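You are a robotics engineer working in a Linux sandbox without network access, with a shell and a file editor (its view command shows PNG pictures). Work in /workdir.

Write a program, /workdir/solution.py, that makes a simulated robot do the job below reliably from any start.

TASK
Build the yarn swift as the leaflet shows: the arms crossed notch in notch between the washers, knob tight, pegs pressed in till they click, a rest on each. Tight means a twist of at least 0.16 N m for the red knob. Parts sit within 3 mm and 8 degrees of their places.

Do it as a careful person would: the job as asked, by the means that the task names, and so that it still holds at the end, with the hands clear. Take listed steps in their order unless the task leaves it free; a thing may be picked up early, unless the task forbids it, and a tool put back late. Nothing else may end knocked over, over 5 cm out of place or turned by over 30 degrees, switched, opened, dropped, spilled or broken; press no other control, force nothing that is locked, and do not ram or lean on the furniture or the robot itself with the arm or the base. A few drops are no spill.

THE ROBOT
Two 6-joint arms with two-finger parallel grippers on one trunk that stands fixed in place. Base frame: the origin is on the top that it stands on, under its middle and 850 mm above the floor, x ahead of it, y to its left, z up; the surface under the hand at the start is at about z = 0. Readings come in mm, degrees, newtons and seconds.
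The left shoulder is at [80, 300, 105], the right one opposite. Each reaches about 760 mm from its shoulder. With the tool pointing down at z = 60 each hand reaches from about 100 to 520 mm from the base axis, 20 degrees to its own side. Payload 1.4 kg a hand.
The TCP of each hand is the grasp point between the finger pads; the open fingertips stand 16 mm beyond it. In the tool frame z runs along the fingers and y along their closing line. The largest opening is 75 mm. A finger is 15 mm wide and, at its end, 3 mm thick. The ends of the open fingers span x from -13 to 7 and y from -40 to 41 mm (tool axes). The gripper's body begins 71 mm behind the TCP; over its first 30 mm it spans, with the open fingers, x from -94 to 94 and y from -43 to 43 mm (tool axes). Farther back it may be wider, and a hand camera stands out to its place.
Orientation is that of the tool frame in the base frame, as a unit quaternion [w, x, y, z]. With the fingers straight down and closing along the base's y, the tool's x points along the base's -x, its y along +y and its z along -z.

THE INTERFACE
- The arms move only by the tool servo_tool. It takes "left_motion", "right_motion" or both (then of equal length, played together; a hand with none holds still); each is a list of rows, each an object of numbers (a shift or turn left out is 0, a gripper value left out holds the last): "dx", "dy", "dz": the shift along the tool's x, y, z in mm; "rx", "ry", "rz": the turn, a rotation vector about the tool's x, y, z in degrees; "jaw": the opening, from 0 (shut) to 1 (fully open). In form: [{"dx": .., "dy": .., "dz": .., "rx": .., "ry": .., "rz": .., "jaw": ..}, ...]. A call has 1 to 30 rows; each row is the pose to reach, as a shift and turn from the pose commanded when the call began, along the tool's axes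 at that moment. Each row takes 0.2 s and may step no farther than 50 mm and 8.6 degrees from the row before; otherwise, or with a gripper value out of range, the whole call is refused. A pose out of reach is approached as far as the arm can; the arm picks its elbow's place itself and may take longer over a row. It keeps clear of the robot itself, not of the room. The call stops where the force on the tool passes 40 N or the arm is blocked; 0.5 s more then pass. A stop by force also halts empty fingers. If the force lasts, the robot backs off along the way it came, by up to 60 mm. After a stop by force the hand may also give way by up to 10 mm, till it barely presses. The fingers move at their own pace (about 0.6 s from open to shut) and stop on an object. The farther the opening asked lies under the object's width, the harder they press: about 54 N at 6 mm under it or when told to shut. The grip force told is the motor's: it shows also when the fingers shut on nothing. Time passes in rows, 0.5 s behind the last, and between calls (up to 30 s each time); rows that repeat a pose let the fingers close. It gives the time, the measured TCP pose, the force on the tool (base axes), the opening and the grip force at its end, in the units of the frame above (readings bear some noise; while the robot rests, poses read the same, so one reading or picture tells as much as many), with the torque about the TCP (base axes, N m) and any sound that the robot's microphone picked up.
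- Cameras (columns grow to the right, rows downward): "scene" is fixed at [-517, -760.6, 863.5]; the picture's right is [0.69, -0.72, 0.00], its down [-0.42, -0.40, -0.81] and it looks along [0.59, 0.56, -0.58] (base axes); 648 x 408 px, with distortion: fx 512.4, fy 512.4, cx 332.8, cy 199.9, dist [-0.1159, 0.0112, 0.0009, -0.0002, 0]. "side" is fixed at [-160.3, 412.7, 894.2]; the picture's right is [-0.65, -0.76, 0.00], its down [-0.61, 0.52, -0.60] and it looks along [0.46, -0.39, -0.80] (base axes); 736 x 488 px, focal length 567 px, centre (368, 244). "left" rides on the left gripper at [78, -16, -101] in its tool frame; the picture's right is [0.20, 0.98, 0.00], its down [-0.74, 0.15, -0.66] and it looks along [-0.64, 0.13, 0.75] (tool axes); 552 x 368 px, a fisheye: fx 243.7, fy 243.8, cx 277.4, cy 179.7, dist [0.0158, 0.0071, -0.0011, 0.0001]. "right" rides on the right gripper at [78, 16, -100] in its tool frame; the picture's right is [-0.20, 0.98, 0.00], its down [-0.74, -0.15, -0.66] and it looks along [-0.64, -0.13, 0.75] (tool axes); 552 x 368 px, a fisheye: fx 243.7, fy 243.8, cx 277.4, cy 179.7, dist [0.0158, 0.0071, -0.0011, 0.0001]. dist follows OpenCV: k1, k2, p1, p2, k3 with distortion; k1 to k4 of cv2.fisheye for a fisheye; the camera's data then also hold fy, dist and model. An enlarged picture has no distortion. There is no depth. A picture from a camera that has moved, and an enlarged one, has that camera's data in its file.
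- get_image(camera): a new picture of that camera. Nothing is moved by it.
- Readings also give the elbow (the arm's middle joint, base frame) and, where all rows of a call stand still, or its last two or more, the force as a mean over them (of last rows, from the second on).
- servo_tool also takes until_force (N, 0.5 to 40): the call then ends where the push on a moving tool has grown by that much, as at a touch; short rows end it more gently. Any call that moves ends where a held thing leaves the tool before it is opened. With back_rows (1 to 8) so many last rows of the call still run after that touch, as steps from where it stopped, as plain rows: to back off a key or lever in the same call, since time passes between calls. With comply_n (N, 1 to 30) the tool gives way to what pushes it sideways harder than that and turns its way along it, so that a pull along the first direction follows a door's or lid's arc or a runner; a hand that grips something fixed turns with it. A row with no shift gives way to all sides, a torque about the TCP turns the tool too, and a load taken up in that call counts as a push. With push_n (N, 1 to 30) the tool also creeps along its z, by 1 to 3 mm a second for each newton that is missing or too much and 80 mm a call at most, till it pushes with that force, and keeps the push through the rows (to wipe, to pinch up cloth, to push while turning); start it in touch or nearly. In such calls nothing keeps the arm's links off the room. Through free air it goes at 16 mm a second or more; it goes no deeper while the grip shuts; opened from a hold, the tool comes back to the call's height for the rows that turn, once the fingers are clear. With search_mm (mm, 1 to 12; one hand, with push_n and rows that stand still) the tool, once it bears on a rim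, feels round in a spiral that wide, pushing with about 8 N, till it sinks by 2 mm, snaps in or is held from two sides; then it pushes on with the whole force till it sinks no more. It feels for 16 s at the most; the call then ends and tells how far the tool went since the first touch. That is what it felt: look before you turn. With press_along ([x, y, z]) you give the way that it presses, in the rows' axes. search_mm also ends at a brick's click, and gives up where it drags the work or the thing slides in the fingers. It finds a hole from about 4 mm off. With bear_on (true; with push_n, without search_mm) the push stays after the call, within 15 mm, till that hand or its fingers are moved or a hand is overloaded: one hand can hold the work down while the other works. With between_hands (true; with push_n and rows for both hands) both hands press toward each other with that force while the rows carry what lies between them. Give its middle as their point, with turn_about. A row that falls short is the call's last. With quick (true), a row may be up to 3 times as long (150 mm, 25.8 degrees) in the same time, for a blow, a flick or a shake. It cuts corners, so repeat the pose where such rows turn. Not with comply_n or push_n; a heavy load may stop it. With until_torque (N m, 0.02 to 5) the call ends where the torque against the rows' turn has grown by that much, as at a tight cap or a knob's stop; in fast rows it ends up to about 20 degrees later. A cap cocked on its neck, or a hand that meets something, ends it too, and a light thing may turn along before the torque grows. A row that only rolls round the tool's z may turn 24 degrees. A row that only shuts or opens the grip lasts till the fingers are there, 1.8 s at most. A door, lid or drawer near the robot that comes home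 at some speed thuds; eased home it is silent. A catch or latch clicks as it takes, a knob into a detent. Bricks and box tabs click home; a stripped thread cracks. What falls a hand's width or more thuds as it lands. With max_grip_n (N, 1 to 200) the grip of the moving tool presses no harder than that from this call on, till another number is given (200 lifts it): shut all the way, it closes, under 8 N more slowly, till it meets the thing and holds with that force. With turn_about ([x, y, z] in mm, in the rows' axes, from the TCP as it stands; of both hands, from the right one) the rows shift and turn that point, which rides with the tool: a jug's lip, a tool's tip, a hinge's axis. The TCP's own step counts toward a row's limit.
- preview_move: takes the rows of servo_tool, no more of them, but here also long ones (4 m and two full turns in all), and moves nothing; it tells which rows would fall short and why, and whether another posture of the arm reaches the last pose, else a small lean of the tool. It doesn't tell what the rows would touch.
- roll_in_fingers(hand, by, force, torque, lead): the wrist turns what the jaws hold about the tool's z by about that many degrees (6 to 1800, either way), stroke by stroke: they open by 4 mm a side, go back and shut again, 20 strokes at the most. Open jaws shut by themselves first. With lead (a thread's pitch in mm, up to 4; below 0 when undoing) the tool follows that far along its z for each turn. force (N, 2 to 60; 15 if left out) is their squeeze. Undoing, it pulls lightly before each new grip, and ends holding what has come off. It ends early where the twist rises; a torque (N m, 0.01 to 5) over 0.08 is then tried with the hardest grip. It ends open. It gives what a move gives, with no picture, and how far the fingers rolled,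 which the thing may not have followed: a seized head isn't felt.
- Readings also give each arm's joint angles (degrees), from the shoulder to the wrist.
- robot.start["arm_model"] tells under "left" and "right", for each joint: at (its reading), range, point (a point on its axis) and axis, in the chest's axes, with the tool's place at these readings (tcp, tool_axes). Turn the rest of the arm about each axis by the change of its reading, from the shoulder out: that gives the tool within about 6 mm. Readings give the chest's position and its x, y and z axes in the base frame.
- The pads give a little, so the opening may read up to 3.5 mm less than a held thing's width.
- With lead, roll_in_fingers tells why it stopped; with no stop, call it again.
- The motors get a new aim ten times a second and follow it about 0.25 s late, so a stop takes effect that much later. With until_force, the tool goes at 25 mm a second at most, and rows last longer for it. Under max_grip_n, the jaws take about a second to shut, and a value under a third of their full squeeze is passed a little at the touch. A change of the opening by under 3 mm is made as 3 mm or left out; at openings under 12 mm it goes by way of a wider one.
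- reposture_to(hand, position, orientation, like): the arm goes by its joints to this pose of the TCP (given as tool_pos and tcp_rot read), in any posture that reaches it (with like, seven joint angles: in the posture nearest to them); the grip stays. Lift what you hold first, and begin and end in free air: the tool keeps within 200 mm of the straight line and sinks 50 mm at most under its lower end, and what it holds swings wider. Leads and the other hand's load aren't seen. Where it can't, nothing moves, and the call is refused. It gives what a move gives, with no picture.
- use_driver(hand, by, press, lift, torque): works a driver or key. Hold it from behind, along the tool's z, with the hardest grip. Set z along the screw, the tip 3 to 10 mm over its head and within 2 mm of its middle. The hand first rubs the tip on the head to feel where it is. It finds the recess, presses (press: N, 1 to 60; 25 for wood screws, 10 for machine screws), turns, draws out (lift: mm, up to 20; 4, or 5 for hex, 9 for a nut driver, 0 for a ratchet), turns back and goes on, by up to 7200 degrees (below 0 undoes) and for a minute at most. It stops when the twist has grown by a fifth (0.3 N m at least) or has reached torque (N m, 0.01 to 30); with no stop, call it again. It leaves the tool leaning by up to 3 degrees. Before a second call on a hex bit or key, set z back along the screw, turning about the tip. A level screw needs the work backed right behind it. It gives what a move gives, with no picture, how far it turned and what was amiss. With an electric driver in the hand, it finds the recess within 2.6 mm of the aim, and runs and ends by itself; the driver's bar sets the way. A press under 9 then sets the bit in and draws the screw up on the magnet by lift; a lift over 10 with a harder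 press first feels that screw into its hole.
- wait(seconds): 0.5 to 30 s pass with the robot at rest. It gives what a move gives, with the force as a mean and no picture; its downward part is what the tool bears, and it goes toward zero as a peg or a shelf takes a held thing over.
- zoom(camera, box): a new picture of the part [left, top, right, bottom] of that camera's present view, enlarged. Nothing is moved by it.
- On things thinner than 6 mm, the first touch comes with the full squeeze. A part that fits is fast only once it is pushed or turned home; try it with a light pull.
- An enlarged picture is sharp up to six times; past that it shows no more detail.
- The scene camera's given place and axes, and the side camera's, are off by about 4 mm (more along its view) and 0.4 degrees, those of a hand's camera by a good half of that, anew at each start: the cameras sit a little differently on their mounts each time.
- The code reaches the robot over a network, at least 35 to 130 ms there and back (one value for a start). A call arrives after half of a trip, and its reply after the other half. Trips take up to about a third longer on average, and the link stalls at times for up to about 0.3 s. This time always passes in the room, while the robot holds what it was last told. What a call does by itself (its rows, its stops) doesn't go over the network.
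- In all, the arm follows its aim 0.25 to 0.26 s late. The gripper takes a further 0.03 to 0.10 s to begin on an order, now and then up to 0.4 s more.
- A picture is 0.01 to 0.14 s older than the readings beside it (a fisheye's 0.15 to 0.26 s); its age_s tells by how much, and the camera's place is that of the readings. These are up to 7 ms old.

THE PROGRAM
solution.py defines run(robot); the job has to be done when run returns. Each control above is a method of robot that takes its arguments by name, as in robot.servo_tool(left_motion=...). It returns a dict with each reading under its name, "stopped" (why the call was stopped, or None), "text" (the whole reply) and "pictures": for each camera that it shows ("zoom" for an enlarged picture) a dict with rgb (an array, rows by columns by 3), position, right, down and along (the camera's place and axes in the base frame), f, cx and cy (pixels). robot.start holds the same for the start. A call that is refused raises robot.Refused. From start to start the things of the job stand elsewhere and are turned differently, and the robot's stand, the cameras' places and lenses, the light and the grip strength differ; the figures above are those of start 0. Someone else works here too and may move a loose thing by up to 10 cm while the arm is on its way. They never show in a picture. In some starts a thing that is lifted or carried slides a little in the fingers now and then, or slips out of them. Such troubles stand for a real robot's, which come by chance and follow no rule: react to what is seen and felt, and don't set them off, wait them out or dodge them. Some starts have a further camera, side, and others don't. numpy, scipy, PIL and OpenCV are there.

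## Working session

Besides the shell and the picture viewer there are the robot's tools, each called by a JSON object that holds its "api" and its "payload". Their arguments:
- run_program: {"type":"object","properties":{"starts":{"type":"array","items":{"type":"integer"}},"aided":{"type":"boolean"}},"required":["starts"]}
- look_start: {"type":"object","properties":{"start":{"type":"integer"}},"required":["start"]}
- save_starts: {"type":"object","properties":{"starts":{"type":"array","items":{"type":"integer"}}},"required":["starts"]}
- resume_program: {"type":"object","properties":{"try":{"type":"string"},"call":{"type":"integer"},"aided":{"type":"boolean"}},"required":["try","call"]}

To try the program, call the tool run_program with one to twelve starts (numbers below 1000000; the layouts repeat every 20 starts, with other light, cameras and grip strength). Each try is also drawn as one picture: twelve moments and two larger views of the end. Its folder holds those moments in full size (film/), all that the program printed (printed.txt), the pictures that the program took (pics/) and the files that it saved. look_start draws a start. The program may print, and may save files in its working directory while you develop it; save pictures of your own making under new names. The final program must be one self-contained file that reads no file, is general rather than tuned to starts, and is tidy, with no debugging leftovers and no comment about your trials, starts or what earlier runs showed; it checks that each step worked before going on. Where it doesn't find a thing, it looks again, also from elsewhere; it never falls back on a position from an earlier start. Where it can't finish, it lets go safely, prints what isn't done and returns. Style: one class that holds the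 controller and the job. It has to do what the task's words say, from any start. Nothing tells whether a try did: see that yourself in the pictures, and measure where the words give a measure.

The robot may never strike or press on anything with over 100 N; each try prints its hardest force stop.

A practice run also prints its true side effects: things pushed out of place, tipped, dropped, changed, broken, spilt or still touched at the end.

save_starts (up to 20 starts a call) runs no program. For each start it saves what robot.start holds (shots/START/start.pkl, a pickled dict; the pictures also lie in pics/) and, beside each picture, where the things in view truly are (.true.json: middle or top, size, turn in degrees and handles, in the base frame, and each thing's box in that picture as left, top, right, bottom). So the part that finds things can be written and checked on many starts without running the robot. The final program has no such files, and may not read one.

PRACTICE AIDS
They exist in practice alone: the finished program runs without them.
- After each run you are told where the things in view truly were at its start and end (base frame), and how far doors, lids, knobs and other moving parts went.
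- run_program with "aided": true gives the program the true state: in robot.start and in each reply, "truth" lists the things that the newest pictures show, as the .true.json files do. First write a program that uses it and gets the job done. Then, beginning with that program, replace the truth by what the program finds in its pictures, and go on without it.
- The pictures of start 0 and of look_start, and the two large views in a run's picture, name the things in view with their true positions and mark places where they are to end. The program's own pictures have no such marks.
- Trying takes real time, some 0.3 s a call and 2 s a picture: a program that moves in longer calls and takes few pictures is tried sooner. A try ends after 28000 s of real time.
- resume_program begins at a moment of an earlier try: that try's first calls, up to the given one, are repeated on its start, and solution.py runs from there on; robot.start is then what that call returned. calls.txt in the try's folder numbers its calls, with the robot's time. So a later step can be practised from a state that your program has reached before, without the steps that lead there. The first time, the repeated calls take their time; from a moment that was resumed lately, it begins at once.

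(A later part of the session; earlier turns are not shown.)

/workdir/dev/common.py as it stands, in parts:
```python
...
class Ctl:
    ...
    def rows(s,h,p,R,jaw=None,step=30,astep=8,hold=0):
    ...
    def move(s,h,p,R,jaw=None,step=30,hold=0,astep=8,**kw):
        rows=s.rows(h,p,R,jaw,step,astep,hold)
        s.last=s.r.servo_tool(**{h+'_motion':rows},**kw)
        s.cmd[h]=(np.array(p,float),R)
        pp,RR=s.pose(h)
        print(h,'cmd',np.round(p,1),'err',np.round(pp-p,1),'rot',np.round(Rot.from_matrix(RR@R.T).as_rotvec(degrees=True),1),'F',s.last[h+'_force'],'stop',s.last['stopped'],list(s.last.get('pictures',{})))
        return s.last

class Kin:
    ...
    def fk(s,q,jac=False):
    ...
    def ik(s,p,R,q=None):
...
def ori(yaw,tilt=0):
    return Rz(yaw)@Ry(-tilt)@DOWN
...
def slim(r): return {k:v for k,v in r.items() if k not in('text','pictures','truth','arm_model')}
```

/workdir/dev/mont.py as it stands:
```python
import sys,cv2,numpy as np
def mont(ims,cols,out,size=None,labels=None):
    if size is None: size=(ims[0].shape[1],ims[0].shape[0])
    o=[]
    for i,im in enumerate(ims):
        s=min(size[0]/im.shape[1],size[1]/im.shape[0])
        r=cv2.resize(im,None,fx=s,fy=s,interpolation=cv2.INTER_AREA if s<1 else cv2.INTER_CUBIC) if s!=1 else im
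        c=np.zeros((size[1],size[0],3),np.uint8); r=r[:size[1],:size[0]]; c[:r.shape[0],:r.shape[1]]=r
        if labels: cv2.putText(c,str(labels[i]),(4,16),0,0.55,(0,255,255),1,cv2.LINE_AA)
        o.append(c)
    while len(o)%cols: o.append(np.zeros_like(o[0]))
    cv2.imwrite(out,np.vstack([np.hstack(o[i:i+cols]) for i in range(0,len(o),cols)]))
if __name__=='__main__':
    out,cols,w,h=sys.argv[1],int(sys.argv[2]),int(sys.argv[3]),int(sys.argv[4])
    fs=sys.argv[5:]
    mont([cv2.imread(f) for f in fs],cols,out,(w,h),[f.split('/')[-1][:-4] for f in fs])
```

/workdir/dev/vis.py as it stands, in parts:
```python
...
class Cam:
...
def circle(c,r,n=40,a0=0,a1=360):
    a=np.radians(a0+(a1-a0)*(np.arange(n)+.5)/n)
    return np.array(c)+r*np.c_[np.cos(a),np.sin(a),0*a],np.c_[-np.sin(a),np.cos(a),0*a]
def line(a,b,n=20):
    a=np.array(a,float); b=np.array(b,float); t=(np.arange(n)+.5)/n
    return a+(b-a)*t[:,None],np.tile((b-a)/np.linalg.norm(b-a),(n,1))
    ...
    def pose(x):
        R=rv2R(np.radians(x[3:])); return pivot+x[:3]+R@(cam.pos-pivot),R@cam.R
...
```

View /tmp/a.png

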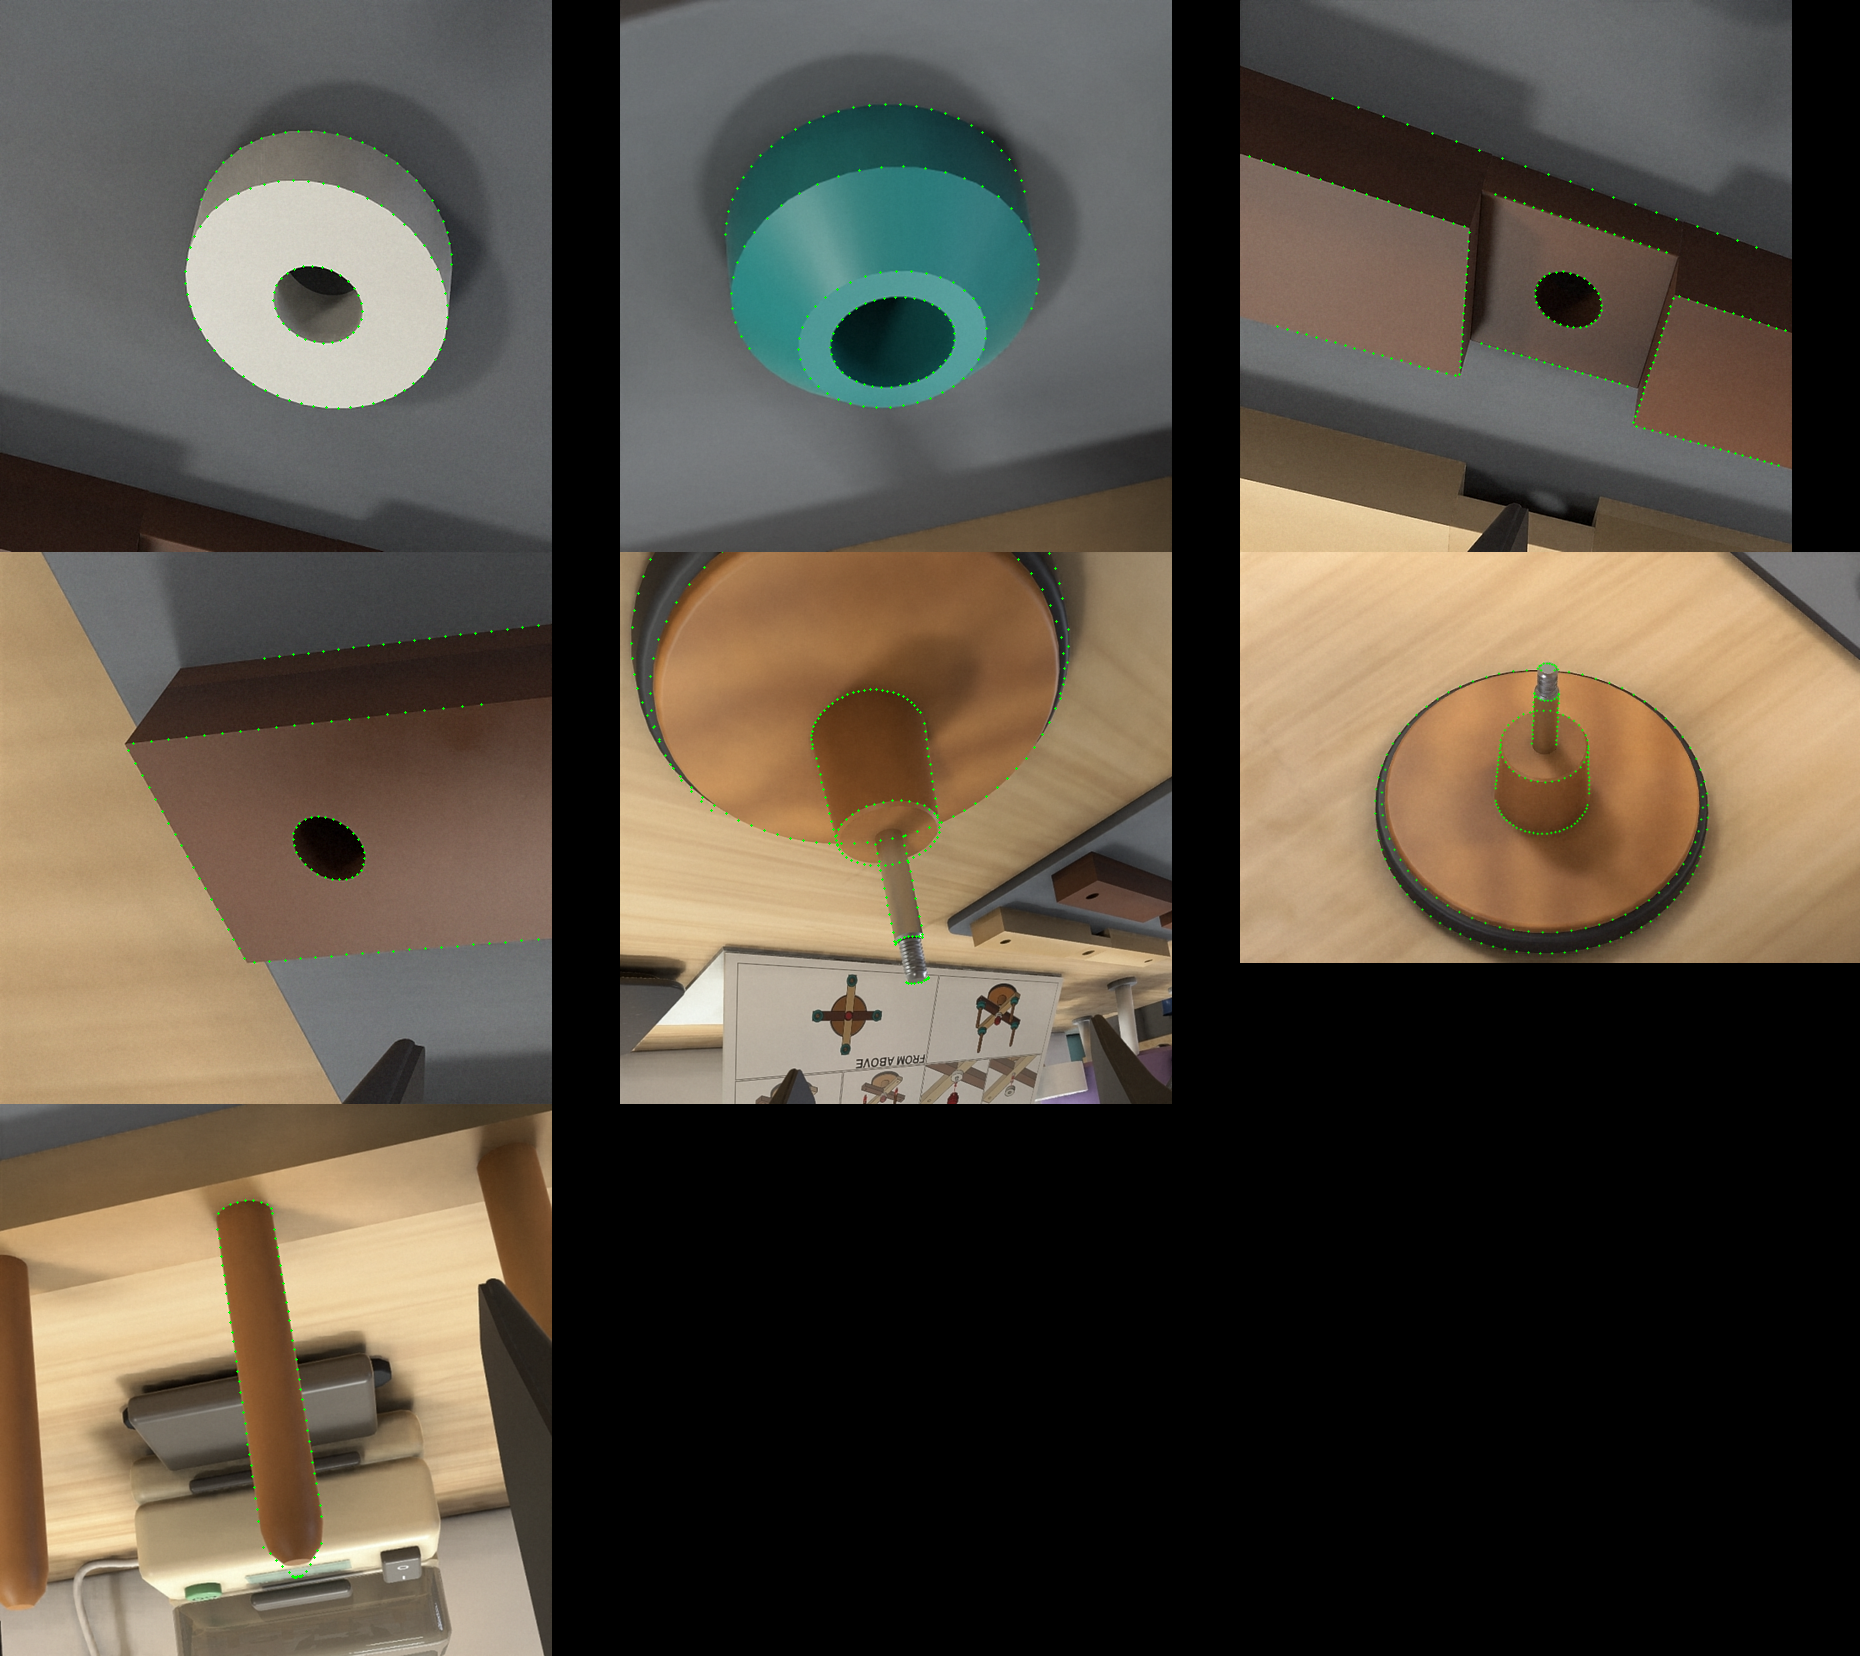

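```bash
cd /workdir
python3 - <<'EOF'
import sys; sys.path.insert(0,'/workdir/dev')
from mont import *
ims=[cv2.imread(f'/workdir/shots/{i}/pics/000_{h}.png')[:200] for i in range(1,20,2) for h in('left','right')]+[cv2.imread(f'/workdir/shots/8/pics/000_{h}.png')[:200] for h in('left','right')]+[cv2.imread(f'/workdir/shots/12/pics/000_{h}.png')[:200] for h in('left','right')]
mont(ims,4,'/tmp/a.png',(442,160))
EOF
cat dev/common.py > solution.py; cat >> solution.py <<'EOF'
def run(robot):
    c=Ctl(robot); log=[]
    h='right'; K=Kin(robot.start,h)
    r=robot.preview_move(left_motion=c.rows('left',[235,195,60],ori(-30,40))); print(r['text'])
    c.move(h,[260,-200,170],ori(20,15)); c.move(h,[240,-100,150],ori(45,15),hold=2)
    q0=K.ik(*c.cmd[h])[0]
    def goq(q,tag,hold=1):
        p,R=K.fk(q); r=c.r.servo_tool(**{h+'_motion':c.rows(h,p,R,hold=hold)}); c.last=r; c.cmd[h]=(p,R)
        qm=K.ik(*c.pose(h),q)[0]; log.append((tag,q.copy(),qm,slim(r)))
    for j in range(6):
        q=q0.copy()
        for a in list(np.arange(0,3.01,.25))+list(np.arange(2.75,-3.01,-.25))+list(np.arange(-2.75,0.01,.25)):
            q[j]=q0[j]+a; goq(q,j)
    rng=np.random.default_rng(0)
    for i in range(60): goq(q0+rng.normal(size=6)*1.5,'rnd')
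    pickle.dump(log,open('log.pkl','wb'))
EOF
```

```text
(no output)
```

View /tmp/a.png

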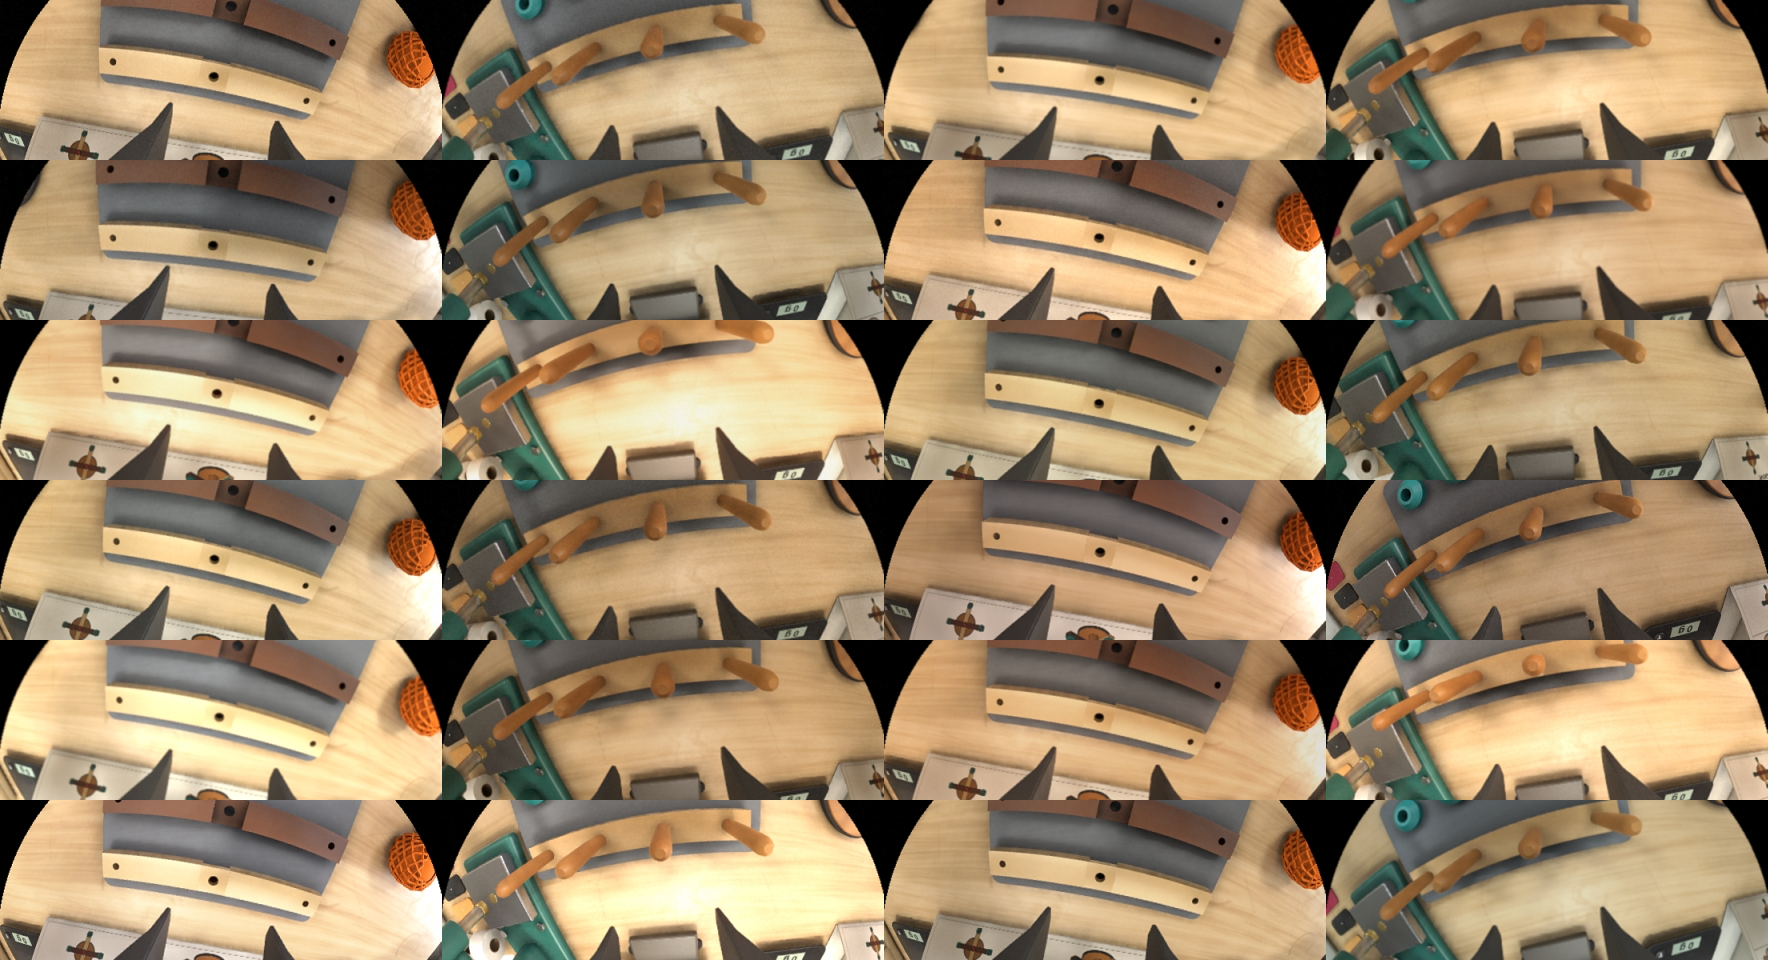

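{"api": "run_program", "payload": {"starts": [0,5]}}

```text
start 0: the program ran to its end; ended at 365 s after 357 calls; force stops 0; side effects: none; picture: runs/005_start0/film.png
truly, at the start (base frame, mm): swift base middle [285.0, -20.0, 50.0], turned 0.0 degrees; dark swift arm middle [320.0, 285.0, 17.0], turned -90.0 degrees; nylon washer middle [251.0, 373.0, 13.0], turned -90.0 degrees; yarn rest middle [265.0, -226.0, 16.0], turned -90.0 degrees; yarn rest middle [265.0, -290.0, 16.0], turned -90.0 degrees; pale swift arm middle [395.0, 285.0, 17.0], turned -90.0 degrees; nylon washer middle [254.0, 288.0, 13.0], turned -18.0 degrees; yarn rest middle [265.0, -354.0, 16.0], turned -90.0 degrees; yarn rest middle [258.0, -409.0, 16.0], turned -15.0 degrees; swift peg middle [345.0, -226.0, 67.0], turned -90.0 degrees; swift peg middle [345.0, -290.0, 67.0], turned -90.0 degrees; swift peg middle [345.0, -354.0, 67.0], turned -90.0 degrees; swift peg middle [345.0, -418.0, 67.0], turned -90.0 degrees; red knob middle [235.0, 195.0, 20.0], turned -90.0 degrees; peg board middle [305.0, -322.0, 14.0], turned -90.0 degrees; arm board middle [305.0, 285.0, 4.0], turned -90.0 degrees
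truly, at the end (base frame, mm): swift base middle [285.0, -20.0, 50.0], turned 0.0 degrees; dark swift arm middle [320.0, 285.0, 17.0], turned -90.0 degrees; nylon washer middle [251.0, 373.0, 13.0], turned -90.0 degrees; yarn rest middle [265.0, -226.0, 16.0], turned -90.0 degrees; yarn rest middle [265.0, -290.0, 16.0], turned -90.0 degrees; pale swift arm middle [395.0, 285.0, 17.0], turned -90.0 degrees; nylon washer middle [254.0, 288.0, 13.0], turned -18.0 degrees; yarn rest middle [265.0, -354.0, 16.0], turned -90.0 degrees; yarn rest middle [258.0, -409.0, 16.0], turned -15.0 degrees; swift peg middle [345.0, -226.0, 67.0], turned -90.0 degrees; swift peg middle [345.0, -290.0, 67.0], turned -90.0 degrees; swift peg middle [345.0, -354.0, 67.0], turned -90.0 degrees; swift peg middle [345.0, -418.0, 67.0], turned -90.0 degrees; red knob middle [235.0, 195.0, 20.0], turned -90.0 degrees; arm board middle [305.0, 285.0, 4.0], turned -90.0 degrees; yarn swift leaflet middle [600.0, 208.0, 133.0], turned -90.0 degrees
left hand would fall short: row 7 (row 7: the arm would meet the robot's body; short by 23.0 mm and 6.0 degrees; no clear posture reaches the last pose from here; it does with the tool turned by [8.0, 13.0, 0.0] degrees about the base axes)
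right cmd [ 260 -200  170] err [3.4 0.9 2.9] rot [0.9 0.5 0.9] F [2.1, 0.8, 2.7] stop None []
right cmd [ 240 -100  150] err [-5.7 -5.9 -3.3] rot [-0.7  1.1 -0.9] F [-2.0, -4.1, -2.3] stop None []

start 5: the program ran to its end; ended at 370 s after 357 calls; force stops 0; side effects: none; picture: runs/005_start5/film.png
truly, at the start (base frame, mm): swift base middle [285.0, -20.0, 50.0], turned 0.0 degrees; dark swift arm middle [321.0, 285.0, 17.0], turned -89.0 degrees; nylon washer middle [225.0, 352.0, 13.0], turned 27.0 degrees; yarn rest middle [284.0, -227.0, 16.0], turned -5.0 degrees; yarn rest middle [265.0, -290.0, 16.0], turned -90.0 degrees; pale swift arm middle [396.0, 286.0, 17.0], turned -89.0 degrees; nylon washer middle [236.0, 284.0, 13.0], turned -89.0 degrees; yarn rest middle [265.0, -354.0, 16.0], turned -90.0 degrees; yarn rest middle [280.0, -434.0, 16.0], turned -134.0 degrees; swift peg middle [345.0, -226.0, 67.0], turned -90.0 degrees; swift peg middle [345.0, -290.0, 67.0], turned -90.0 degrees; swift peg middle [345.0, -354.0, 67.0], turned -90.0 degrees; swift peg middle [345.0, -418.0, 67.0], turned -90.0 degrees; red knob middle [237.0, 194.0, 20.0], turned -89.0 degrees; arm board middle [306.0, 285.0, 4.0], turned -89.0 degrees; peg board middle [305.0, -322.0, 14.0], turned -90.0 degrees
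truly, at the end (base frame, mm): swift base middle [285.0, -20.0, 50.0], turned 0.0 degrees; dark swift arm middle [321.0, 285.0, 17.0], turned -89.0 degrees; nylon washer middle [225.0, 352.0, 13.0], turned 27.0 degrees; yarn rest middle [284.0, -227.0, 16.0], turned -5.0 degrees; yarn rest middle [265.0, -290.0, 16.0], turned -90.0 degrees; pale swift arm middle [396.0, 286.0, 17.0], turned -89.0 degrees; nylon washer middle [236.0, 284.0, 13.0], turned -89.0 degrees; yarn rest middle [265.0, -354.0, 16.0], turned -90.0 degrees; yarn rest middle [280.0, -434.0, 16.0], turned -134.0 degrees; swift peg middle [345.0, -226.0, 67.0], turned -90.0 degrees; swift peg middle [345.0, -290.0, 67.0], turned -90.0 degrees; swift peg middle [345.0, -354.0, 67.0], turned -90.0 degrees; swift peg middle [345.0, -418.0, 67.0], turned -90.0 degrees; red knob middle [237.0, 194.0, 20.0], turned -89.0 degrees; arm board middle [306.0, 285.0, 4.0], turned -89.0 degrees; yarn swift leaflet middle [600.0, 208.0, 133.0], turned -90.0 degrees
left hand would fall short: row 7 (row 7: the arm would meet the robot's body; short by 22.0 mm and 5.0 degrees; no clear posture reaches the last pose from here; it does with the tool turned by [7.0, 13.0, 0.0] degrees about the base axes)
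right cmd [ 260 -200  170] err [0.6 0.8 2.7] rot [0.8 0.5 1.2] F [1.8, 0.6, 2.8] stop None []
right cmd [ 240 -100  150] err [-5.8 -6.5 -1.4] rot [-1.   1.1 -0.9] F [-2.3, -2.9, -3.2] stop None []
```

```bash
cd /workdir; cat > /tmp/f.py <<'EOF'
import sys; sys.path.insert(0,'/workdir/dev')
from common import *
np.set_printoptions(precision=2,suppress=True,linewidth=220)
im=np.full((2*300,6*300,3),255,np.uint8)
for k,s in enumerate((0,5)):
    log=pickle.load(open(f'/workdir/runs/005_start{s}/log.pkl','rb'))
    q0=log[0][1]
    for j in range(6):
        pts=np.array([(q[j]-q0[j],qm[j]-q0[j]) for t,q,qm,r in log if t==j])
        o=np.array([j*300+150,k*300+150])
        cv2.line(im,tuple(o+[-135,135]),tuple(o+[135,-135]),(200,200,200))
        P=(o+pts*[45,-45]).astype(int); cv2.polylines(im,[P],False,(255,0,0))
        for p in P: cv2.circle(im,tuple(p),2,(0,0,255),-1)
        if k==0 and j in(0,1,3): print(j,(pts[:,0]-pts[:,1]))
    R=[(q,qm) for t,q,qm,r in log if t=='rnd']
    Q=np.array([a for a,b in R]); M=np.array([b for a,b in R])
    for j in range(6):
        mv=np.diff(M[:,j]); lag=(Q-M)[1:,j]
        print(s,j,'up',np.round([lag[mv>.1].mean(),lag[mv>.1].std()],2),'down',np.round([lag[mv<-.1].mean(),lag[mv<-.1].std()],2),'still',np.round([lag[abs(mv)<.1].min(),lag[abs(mv)<.1].max()],2), 'corr',np.round(np.polyfit(abs(mv[abs(mv)>.1]),(lag*np.sign(mv))[abs(mv)>.1],1),2))
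cv2.imwrite('/tmp/a.png',im)
EOF
python3 /tmp/f.py
```

```text
0 [ 0.15  0.3   0.55  0.44  0.51  0.59  0.56  0.44  0.56  0.57  0.27  0.54  0.53  0.28  0.09  0.03 -0.17 -0.35 -0.28 -0.1  -0.27 -0.38 -0.2  -0.33 -0.46 -0.41 -0.36 -0.08 -0.26 -0.25 -0.08 -0.1  -0.05  0.01 -0.13 -0.07
 -0.27 -0.01  0.2   0.27  0.44  0.66  0.59  0.64  0.5   0.48  0.42  0.46  0.4 ]
1 [ 0.4   0.67  0.9   0.57  0.81  0.68  0.91  0.67  0.92  0.63  0.85  0.86  0.75  0.5   0.28  0.03 -0.22 -0.49 -0.74 -0.9  -1.15 -0.98 -0.93 -1.18 -1.01 -1.18 -0.79 -1.04 -0.92 -1.19 -1.02 -1.27 -0.93 -1.04 -0.75 -1.02
 -0.6  -0.37 -0.12  0.11  0.35  0.6   0.83  0.64  0.51  0.75  0.68  0.59  0.59]
3 [-0.22  0.05  0.33  0.57  0.84  1.08  0.83  0.91  0.67  0.93  0.98  1.08  0.94  0.7   0.45  0.2  -0.05 -0.3  -0.52 -0.76 -0.74 -0.76 -1.01 -1.25 -0.67 -0.92 -0.84 -0.9  -0.79 -0.72 -0.96 -1.21 -0.88 -1.11 -0.9  -1.15
 -0.76 -0.4  -0.19  0.03  0.33  0.52  0.79  0.83  1.1   1.11  0.86  0.53  0.75]
0 0 up [0.42 0.23] down [-0.24  0.24] still [-0.32  0.85] corr [0.03 0.28]
0 1 up [0.52 0.57] down [-0.72  0.36] still [-1.27  1.05] corr [0.07 0.55]
0 2 up [0.47 0.62] down [-0.94  0.7 ] still [-1.54  0.63] corr [0.28 0.49]
0 3 up [0.8  0.52] down [-0.66  0.33] still [-0.82  0.91] corr [0.15 0.49]
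0 4 up [0.74 0.35] down [-0.61  0.34] still [-0.51  0.67] corr [0.12 0.59]
0 5 up [0.55 0.31] down [-0.38  0.46] still [-0.72  0.33] corr [0.19 0.28]
5 0 up [0.36 0.2 ] down [-0.37  0.3 ] still [-0.5   0.13] corr [0.01 0.35]
5 1 up [0.44 0.53] down [-0.59  0.27] still [-0.99  0.92] corr [0.06 0.44]
5 2 up [0.52 0.62] down [-0.83  0.49] still [-1.43  0.98] corr [0.03 0.68]
5 3 up [0.7  0.51] down [-0.93  0.4 ] still [-1.15  0.42] corr [0.16 0.62]
5 4 up [0.7  0.29] down [-0.68  0.3 ] still [-0.65  0.73] corr [0.1 0.6]
5 5 up [0.45 0.42] down [-0.51  0.27] still [-0.9   0.31] corr [0.18 0.32]
```

View /tmp/a.png

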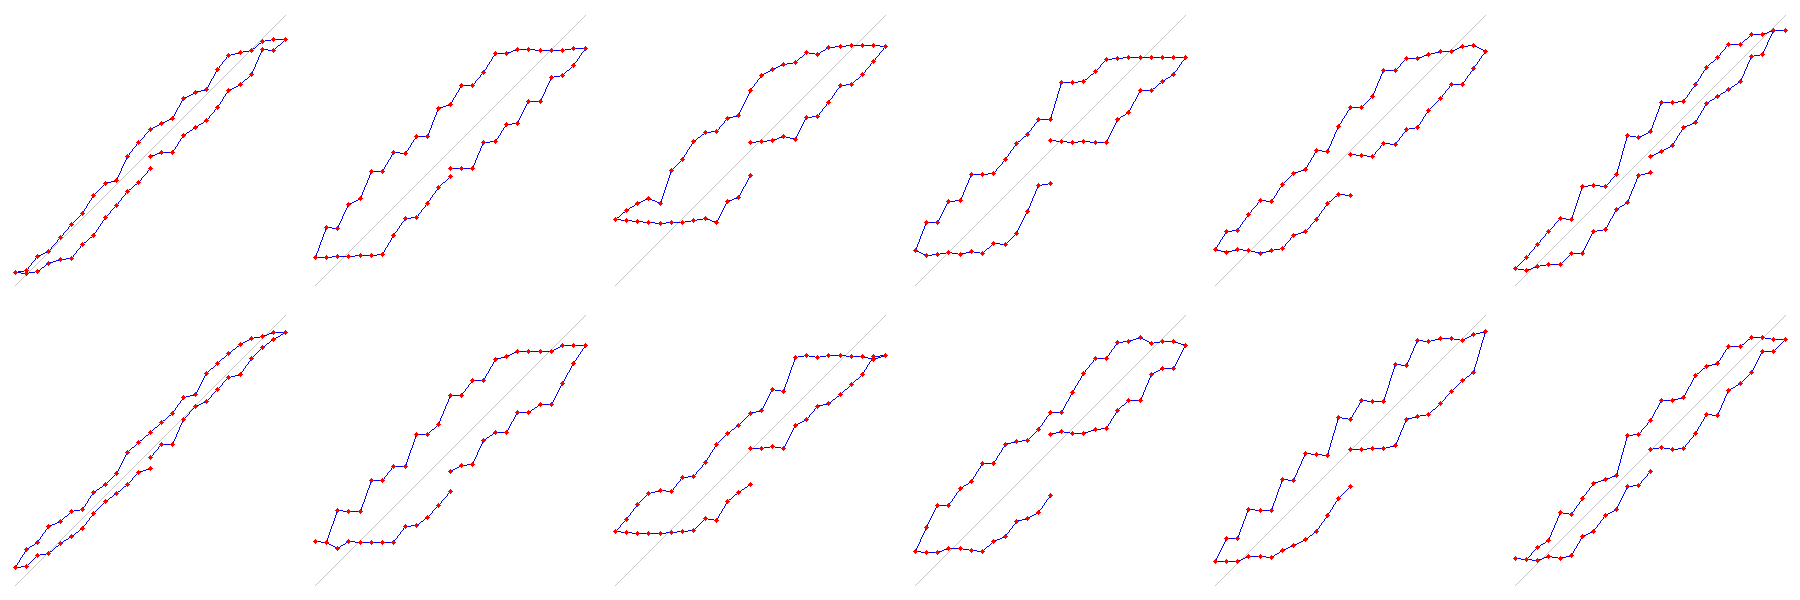

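```bash
cd /workdir; cat > /tmp/f2.py <<'EOF'
import sys; sys.path.insert(0,'/workdir/dev')
from common import *
np.set_printoptions(precision=2,suppress=True,linewidth=220)
for s in (0,5):
    st=pickle.load(open(f'/workdir/shots/{s}/start.pkl','rb')); K=Kin(st,'right')
    log=pickle.load(open(f'/workdir/runs/005_start{s}/log.pkl','rb'))
    T=[];L=[]
    for t,q,qm,r in log:
        J=K.fk(qm,True)[2].copy(); J[:3]/=1000
        T.append(J.T@np.r_[r['right_force'],r['right_ft_torque']]); L.append(q-qm)
    T=np.array(T);L=np.array(L)
    for j in range(6):
        for nm,sl in(('sweep',slice(j*49,j*49+49)),('rnd',slice(294,None))):
            a=np.polyfit(L[sl,j],T[sl,j],1); print(s,j,nm,'kp',round(a[0]*57.3,1),'off',round(a[1],2),'res deg',round(np.std(T[sl,j]-np.polyval(a,L[sl,j]))/abs(a[0]),2),end=' | ')
        print()
    print(np.c_[L[294:314,:4],T[294:314,:4]])
print(log[-1][3])
EOF
python3 /tmp/f2.py
cat dev/common.py > solution.py; cat >> solution.py <<'EOF'
def run(robot):
    c=Ctl(robot); log=[]
    h='right'; K=Kin(robot.start,h)
    c.move(h,[260,-200,170],ori(20,15)); c.move(h,[240,-100,150],ori(45,15),hold=2)
    q0=K.ik(*c.cmd[h])[0]
    def goq(qs,tag):
        rows=[c.rows(h,*K.fk(q),step=999,astep=99)[0] for q in qs]
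        r=c.r.servo_tool(**{h+'_motion':rows}); c.last=r; c.cmd[h]=K.fk(qs[-1])
        qm=K.ik(*c.pose(h),qs[-1])[0]; log.append((tag,qs[-1].copy(),qm,slim(r)))
    rng=np.random.default_rng(0)
    sg=np.array([1,-1,-1,1,1,1])
    for tag,prof in (('a',[1.5,3,3,1.5,0,0]),('b',[1.5,3,3,2.25,1.5,.75,0,0]),('c',[1.5,3,3,2.5,2,1.5,1.1,.7,.4,.2,0,0]),('d',[2,2,0,0]),('dith',[1.6,-1.5,1.4,-1.3,1.2,-1.1,1,-.9,.8,-.7,.6,-.5,.4,-.3,0])):
        for i in range(15):
            q=q0+rng.normal(size=6)*.3
            goq([q+sg*a for a in prof],tag)
    for i in range(10): goq([q,q],'still')
    for i in range(5):
        r=robot.wait(seconds=2); c.last=r; log.append(('wait',q,K.ik(*c.pose(h),q)[0],slim(r)))
    pickle.dump(log,open('log.pkl','wb'))
EOF
```

```text
0 0 sweep kp -35.3 off 0.05 res deg 0.24 | 0 0 rnd kp -28.0 off 0.02 res deg 0.39 | 
0 1 sweep kp -3.7 off 0.15 res deg 2.86 | 0 1 rnd kp -0.8 off 0.12 res deg 32.46 | 
0 2 sweep kp -63.6 off 0.16 res deg 0.28 | 0 2 rnd kp -55.9 off -0.16 res deg 0.67 | 
0 3 sweep kp -10.4 off 0.0 res deg 1.56 | 0 3 rnd kp -14.1 off 0.05 res deg 2.67 | 
0 4 sweep kp -3.2 off 0.01 res deg 1.65 | 0 4 rnd kp -1.3 off 0.01 res deg 7.82 | 
0 5 sweep kp -5.2 off -0.01 res deg 0.38 | 0 5 rnd kp -4.3 off -0.0 res deg 0.72 | 
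[[ 0.16 -0.1   0.85  0.42 -0.23 -0.36 -0.6  -0.24]
 [ 0.31  0.55 -1.26 -0.34 -0.34  0.47  1.64  1.15]
 [-0.59 -0.92 -1.68  0.5   0.06  0.81  0.86  0.11]
 [ 0.42  0.41  0.15  0.53 -0.27  0.12  0.68  0.44]
 [ 0.26 -0.83 -0.32 -1.38 -0.05  0.54  0.87  0.4 ]
 [-0.56 -1.44  0.63  0.55  0.35  0.3   0.14 -0.18]
 [ 0.04 -1.23  1.12  0.77  0.07 -0.31 -1.59 -1.21]
 [ 0.14  0.16  0.34 -0.96 -0.26  0.11  0.54  0.42]
 [ 0.34  0.12  0.45 -0.95 -0.47 -0.03  0.63  0.7 ]
 [-0.13 -1.27  0.56  0.95 -0.02 -0.21 -1.38 -1.15]
 [ 0.66 -1.08  0.98 -0.82 -0.09 -0.36 -1.39 -0.83]
 [ 0.38  1.11 -0.69 -0.56 -0.36 -0.11  0.28  0.46]
 [-0.12 -0.42  0.36  0.84  0.25 -0.57 -1.64 -1.05]
 [-0.4   1.1  -1.82  1.03  0.4   0.59  1.67  0.94]
 [-0.34 -0.44 -1.24  0.94  0.25  0.28  0.11 -0.22]
 [ 0.12  0.83 -1.19 -0.71 -0.13  0.54  1.7   1.12]
 [ 0.58 -0.92 -1.37 -0.45 -0.28  0.73  0.85  0.2 ]
 [ 0.11 -0.69  0.05 -0.05  0.07 -0.33 -1.45 -1.  ]
 [-0.47  0.75 -1.54  1.1  -0.16  0.68  1.9   1.05]
 [ 0.77 -0.81  0.68  1.07 -0.43 -0.53 -1.7  -1.09]]
5 0 sweep kp -42.1 off -0.08 res deg 0.19 | 5 0 rnd kp -23.5 off -0.04 res deg 0.48 | 
5 1 sweep kp -8.7 off 0.1 res deg 1.18 | 5 1 rnd kp -0.7 off 0.14 res deg 37.68 | 
5 2 sweep kp -69.3 off 0.22 res deg 0.28 | 5 2 rnd kp -64.8 off -0.12 res deg 0.53 | 
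5 3 sweep kp -8.7 off -0.15 res deg 1.52 | 5 3 rnd kp -13.5 off -0.03 res deg 2.73 | 
5 4 sweep kp -5.4 off 0.0 res deg 0.88 | 5 4 rnd kp -0.5 off 0.02 res deg 18.01 | 
5 5 sweep kp -5.6 off -0.01 res deg 0.43 | 5 5 rnd kp -4.1 off -0.0 res deg 0.75 | 
[[ 0.06 -0.22  0.62  0.45 -0.19 -0.51 -1.5  -0.96]
 [ 0.27  0.76 -1.29 -0.83 -0.21  0.75  1.97  1.21]
 [-0.45 -0.92 -1.12  0.04  0.17  0.74  0.66 -0.08]
 [ 0.26  0.92  0.55  0.74 -0.44 -0.61 -0.46  0.05]
 [ 0.23 -0.54 -0.39 -1.23 -0.24  0.37  0.65  0.35]
 [-0.63 -1.14  0.57  0.56  0.14 -0.08 -0.69 -0.7 ]
 [-0.14 -0.7   0.31  1.11  0.13 -0.35 -1.64 -1.21]
 [ 0.29  0.43 -0.34 -0.95 -0.24  0.17  1.2   1.02]
 [ 0.34  0.81 -0.24 -0.75 -0.18  0.05  0.47  0.49]
 [-0.72 -0.64 -0.09  0.88 -0.   -0.31 -1.19 -0.87]
 [ 0.2  -0.46  0.38 -0.76 -0.24 -0.44 -1.4  -0.79]
 [ 0.43  0.79 -1.26 -0.96 -0.12  0.6   1.44  0.84]
 [-0.26 -0.45  0.49  0.42  0.11 -0.19 -1.01 -0.76]
 [-0.47  0.76 -1.    0.55  0.08  0.62  1.9   1.12]
 [-0.53 -1.04 -0.35  0.54  0.24  0.54  0.32 -0.3 ]
 [ 0.57  0.38 -0.79 -1.27 -0.38  0.84  1.85  1.  ]
 [ 0.65 -0.91  0.04 -1.71 -0.25  0.43  0.72  0.35]
 [ 0.13 -1.21  1.88 -1.21 -0.04 -0.31 -1.34 -0.95]
 [ 0.16  0.64 -0.08  0.26  0.19  0.36  1.15  0.66]
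 [ 0.6  -0.99  1.25  0.36 -0.27 -0.34 -1.43 -1.04]]
{'stopped': None, 't': 369.8, 'left_tool_pos': [398.4, 294.4, 109.9], 'left_tcp_rot': [-0.001, -0.002, 1.0, -0.006], 'left_force': [-0.4, 0.2, 0.3], 'left_ft_torque': [0.01, -0.01, 0.03], 'left_width': 74.9, 'left_grasp_force': 0.0, 'left_joint angles': [0.5, 24.8, 0.0, 77.7, 77.6, 89.3, 0.8], 'left_elbow': [191.0, 299.1, 344.9], 'right_tool_pos': [232.6, -94.4, 152.6], 'right_tcp_rot': [0.118, -0.39, 0.912, 0.048], 'right_force': [1.7, 1.1, 1.5], 'right_ft_torque': [-0.02, 0.08, 0.08], 'right_width': 74.9, 'right_grasp_force': 0.2, 'right_joint angles': [50.1, -4.5, 0.0, 101.8, 68.0, 91.2, 3.7], 'right_elbow': [59.9, -299.9, 368.1], "right joints allow a turn about the tool's z of": [120.0, -130.0], 'chest position': [-0.1, -0.3, 105.1], 'chest axes': [[1.0, 0.0, 0.0], [0.0, 1.0, 0.0], [0.0, 0.0, 1.0]]}
```

{"api": "run_program", "payload": {"starts": [0]}}

```text
start 0: the program ran to its end; ended at 208 s after 92 calls; force stops 0; side effects: none; picture: runs/006_start0/film.png
truly, at the start (base frame, mm): swift base middle [285.0, -20.0, 50.0], turned 0.0 degrees; dark swift arm middle [320.0, 285.0, 17.0], turned -90.0 degrees; nylon washer middle [251.0, 373.0, 13.0], turned -90.0 degrees; yarn rest middle [265.0, -226.0, 16.0], turned -90.0 degrees; yarn rest middle [265.0, -290.0, 16.0], turned -90.0 degrees; pale swift arm middle [395.0, 285.0, 17.0], turned -90.0 degrees; nylon washer middle [254.0, 288.0, 13.0], turned -18.0 degrees; yarn rest middle [265.0, -354.0, 16.0], turned -90.0 degrees; yarn rest middle [258.0, -409.0, 16.0], turned -15.0 degrees; swift peg middle [345.0, -226.0, 67.0], turned -90.0 degrees; swift peg middle [345.0, -290.0, 67.0], turned -90.0 degrees; swift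 peg middle [345.0, -354.0, 67.0], turned -90.0 degrees; swift peg middle [345.0, -418.0, 67.0], turned -90.0 degrees; red knob middle [235.0, 195.0, 20.0], turned -90.0 degrees; peg board middle [305.0, -322.0, 14.0], turned -90.0 degrees; arm board middle [305.0, 285.0, 4.0], turned -90.0 degrees
truly, at the end (base frame, mm): swift base middle [285.0, -20.0, 50.0], turned 0.0 degrees; dark swift arm middle [320.0, 285.0, 17.0], turned -90.0 degrees; nylon washer middle [251.0, 373.0, 13.0], turned -90.0 degrees; yarn rest middle [265.0, -226.0, 16.0], turned -90.0 degrees; yarn rest middle [265.0, -290.0, 16.0], turned -90.0 degrees; pale swift arm middle [395.0, 285.0, 17.0], turned -90.0 degrees; nylon washer middle [254.0, 288.0, 13.0], turned -18.0 degrees; yarn rest middle [265.0, -354.0, 16.0], turned -90.0 degrees; yarn rest middle [258.0, -409.0, 16.0], turned -15.0 degrees; swift peg middle [345.0, -226.0, 67.0], turned -90.0 degrees; swift peg middle [345.0, -290.0, 67.0], turned -90.0 degrees; swift peg middle [345.0, -354.0, 67.0], turned -90.0 degrees; swift peg middle [345.0, -418.0, 67.0], turned -90.0 degrees; red knob middle [235.0, 195.0, 20.0], turned -90.0 degrees; arm board middle [305.0, 285.0, 4.0], turned -90.0 degrees; yarn swift leaflet middle [600.0, 208.0, 133.0], turned -90.0 degrees
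right cmd [ 260 -200  170] err [3.5 1.2 2.5] rot [0.8 0.4 0.9] F [2.2, 0.9, 2.7] stop None []
right cmd [ 240 -100  150] err [-6.3 -5.9 -3.9] rot [-0.7  1.2 -0.8] F [-2.0, -3.7, -2.2] stop None []
```

```bash
cd /workdir; cat > /tmp/f3.py <<'EOF'
import sys,glob; sys.path.insert(0,'/workdir/dev')
from common import *
np.set_printoptions(precision=2,suppress=True,linewidth=220)
st=pickle.load(open(f'/workdir/shots/0/start.pkl','rb')); K=Kin(st,'right')
log=pickle.load(open(sorted(glob.glob('/workdir/runs/*/log.pkl'))[-1],'rb'))
for tag in ('a','b','c','d','dith','still','wait'):
    L=np.array([q-qm for t,q,qm,r in log if t==tag]); E=np.array([K.fk(qm)[0]-K.fk(q)[0] for t,q,qm,r in log if t==tag])
    print(tag,'lag',L.mean(0),'sd',L.std(0),'pos',E.mean(0),E.std(0),'diff sd',np.diff(E,axis=0).std(0)/1.41)
    if tag in('a','still','wait'): print(np.c_[L,E])
EOF
python3 /tmp/f3.py
```

```text
a lag [-0.35  0.73  0.61 -0.74 -0.8  -0.63] sd [0.18 0.21 0.23 0.11 0.11 0.15] pos [-0.79 -1.17  5.82] [0.77 0.95 0.62] diff sd [0.84 0.95 0.58]
[[-0.28  0.63  0.68 -0.56 -0.54 -0.41 -0.26 -0.22  5.74]
 [-0.42  0.58  0.89 -0.76 -0.76 -0.71 -0.47 -0.07  6.51]
 [-0.51  0.85  0.48 -0.71 -0.85 -0.79 -1.68 -1.05  5.76]
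 [-0.22  0.19  1.07 -0.75 -0.77 -0.62  1.02  0.08  5.61]
 [-0.1   0.96  0.48 -0.77 -0.67 -0.44 -0.68 -2.48  6.17]
 [-0.01  0.83  0.27 -0.57 -0.69 -0.38 -0.16 -2.67  4.66]
 [-0.37  0.65  0.44 -0.51 -0.76 -0.59 -0.63 -0.76  4.68]
 [-0.27  0.99  0.4  -0.73 -0.82 -0.68 -1.1  -2.15  5.96]
 [-0.52  0.8   0.44 -0.75 -0.94 -0.63 -1.54 -1.47  5.3 ]
 [-0.21  0.58  0.75 -0.78 -0.8  -0.52  0.08 -1.31  5.79]
 [-0.53  0.85  0.73 -0.84 -0.79 -0.87 -1.62 -0.54  6.79]
 [-0.48  0.61  0.93 -0.87 -0.87 -0.77 -0.63 -0.25  6.8 ]
 [-0.4   0.69  0.58 -0.74 -0.94 -0.58 -0.7  -1.37  5.44]
 [-0.29  1.09  0.33 -0.85 -0.87 -0.58 -1.58 -2.87  6.02]
 [-0.72  0.7   0.71 -0.88 -0.99 -0.91 -1.91 -0.4   6.06]]
b lag [-0.39  0.88  0.54 -0.69 -0.75 -0.62] sd [0.15 0.16 0.22 0.16 0.1  0.17] pos [-1.15 -1.12  6.14] [0.61 0.63 0.6 ] diff sd [0.71 0.57 0.57]
c lag [-0.36  0.84  0.65 -0.6  -0.73 -0.55] sd [0.14 0.12 0.21 0.19 0.17 0.15] pos [-0.52 -0.61  6.52] [0.51 0.41 0.59] diff sd [0.5  0.41 0.6 ]
d lag [-0.46  0.63  0.88 -0.88 -0.7  -0.67] sd [0.16 0.27 0.26 0.23 0.1  0.1 ] pos [-1.13 -0.28  6.62] [0.67 0.97 1.11] diff sd [0.51 0.92 0.82]
dith lag [ 0.06  0.14 -0.22 -0.04 -0.03 -0.06] sd [0.13 0.25 0.19 0.18 0.17 0.17] pos [-0.48 -1.03 -0.42] [0.77 0.83 1.3 ] diff sd [0.66 0.73 1.55]
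still lag [-0.    0.4  -0.44 -0.01 -0.1   0.02] sd [0.02 0.02 0.04 0.02 0.01 0.02] pos [-1.14 -1.72 -0.36] [0.03 0.14 0.1 ] diff sd [0.02 0.04 0.03]
[[ 0.05  0.43 -0.5   0.01 -0.09  0.07 -1.05 -1.97 -0.48]
 [ 0.02  0.42 -0.49  0.01 -0.09  0.04 -1.15 -1.87 -0.48]
 [ 0.02  0.42 -0.49  0.01 -0.09  0.04 -1.15 -1.87 -0.48]
 [ 0.    0.41 -0.45 -0.01 -0.1   0.03 -1.15 -1.77 -0.38]
 [-0.01  0.39 -0.44 -0.01 -0.1   0.01 -1.15 -1.67 -0.38]
 [-0.01  0.39 -0.44 -0.01 -0.1   0.01 -1.15 -1.67 -0.38]
 [-0.01  0.39 -0.42 -0.03 -0.1   0.01 -1.15 -1.67 -0.28]
 [-0.03  0.37 -0.4  -0.03 -0.1  -0.   -1.15 -1.57 -0.28]
 [-0.03  0.37 -0.4  -0.03 -0.1  -0.   -1.15 -1.57 -0.28]
 [-0.03  0.37 -0.38 -0.05 -0.1  -0.   -1.15 -1.57 -0.18]]
wait lag [-0.08  0.41 -0.38  0.02 -0.17 -0.05] sd [0.01 0.03 0.05 0.02 0.   0.  ] pos [-1.07 -1.31 -0.02] [0.07 0.1  0.1 ] diff sd [0.04 0.03 0.03]
[[-0.07  0.45 -0.45  0.05 -0.16 -0.04 -1.15 -1.47 -0.18]
 [-0.09  0.43 -0.42  0.03 -0.17 -0.05 -1.15 -1.37 -0.08]
 [-0.08  0.4  -0.36  0.01 -0.17 -0.05 -1.05 -1.27  0.02]
 [-0.08  0.4  -0.36  0.01 -0.17 -0.05 -1.05 -1.27  0.02]
 [-0.08  0.36 -0.31 -0.01 -0.17 -0.05 -0.95 -1.17  0.12]]
```

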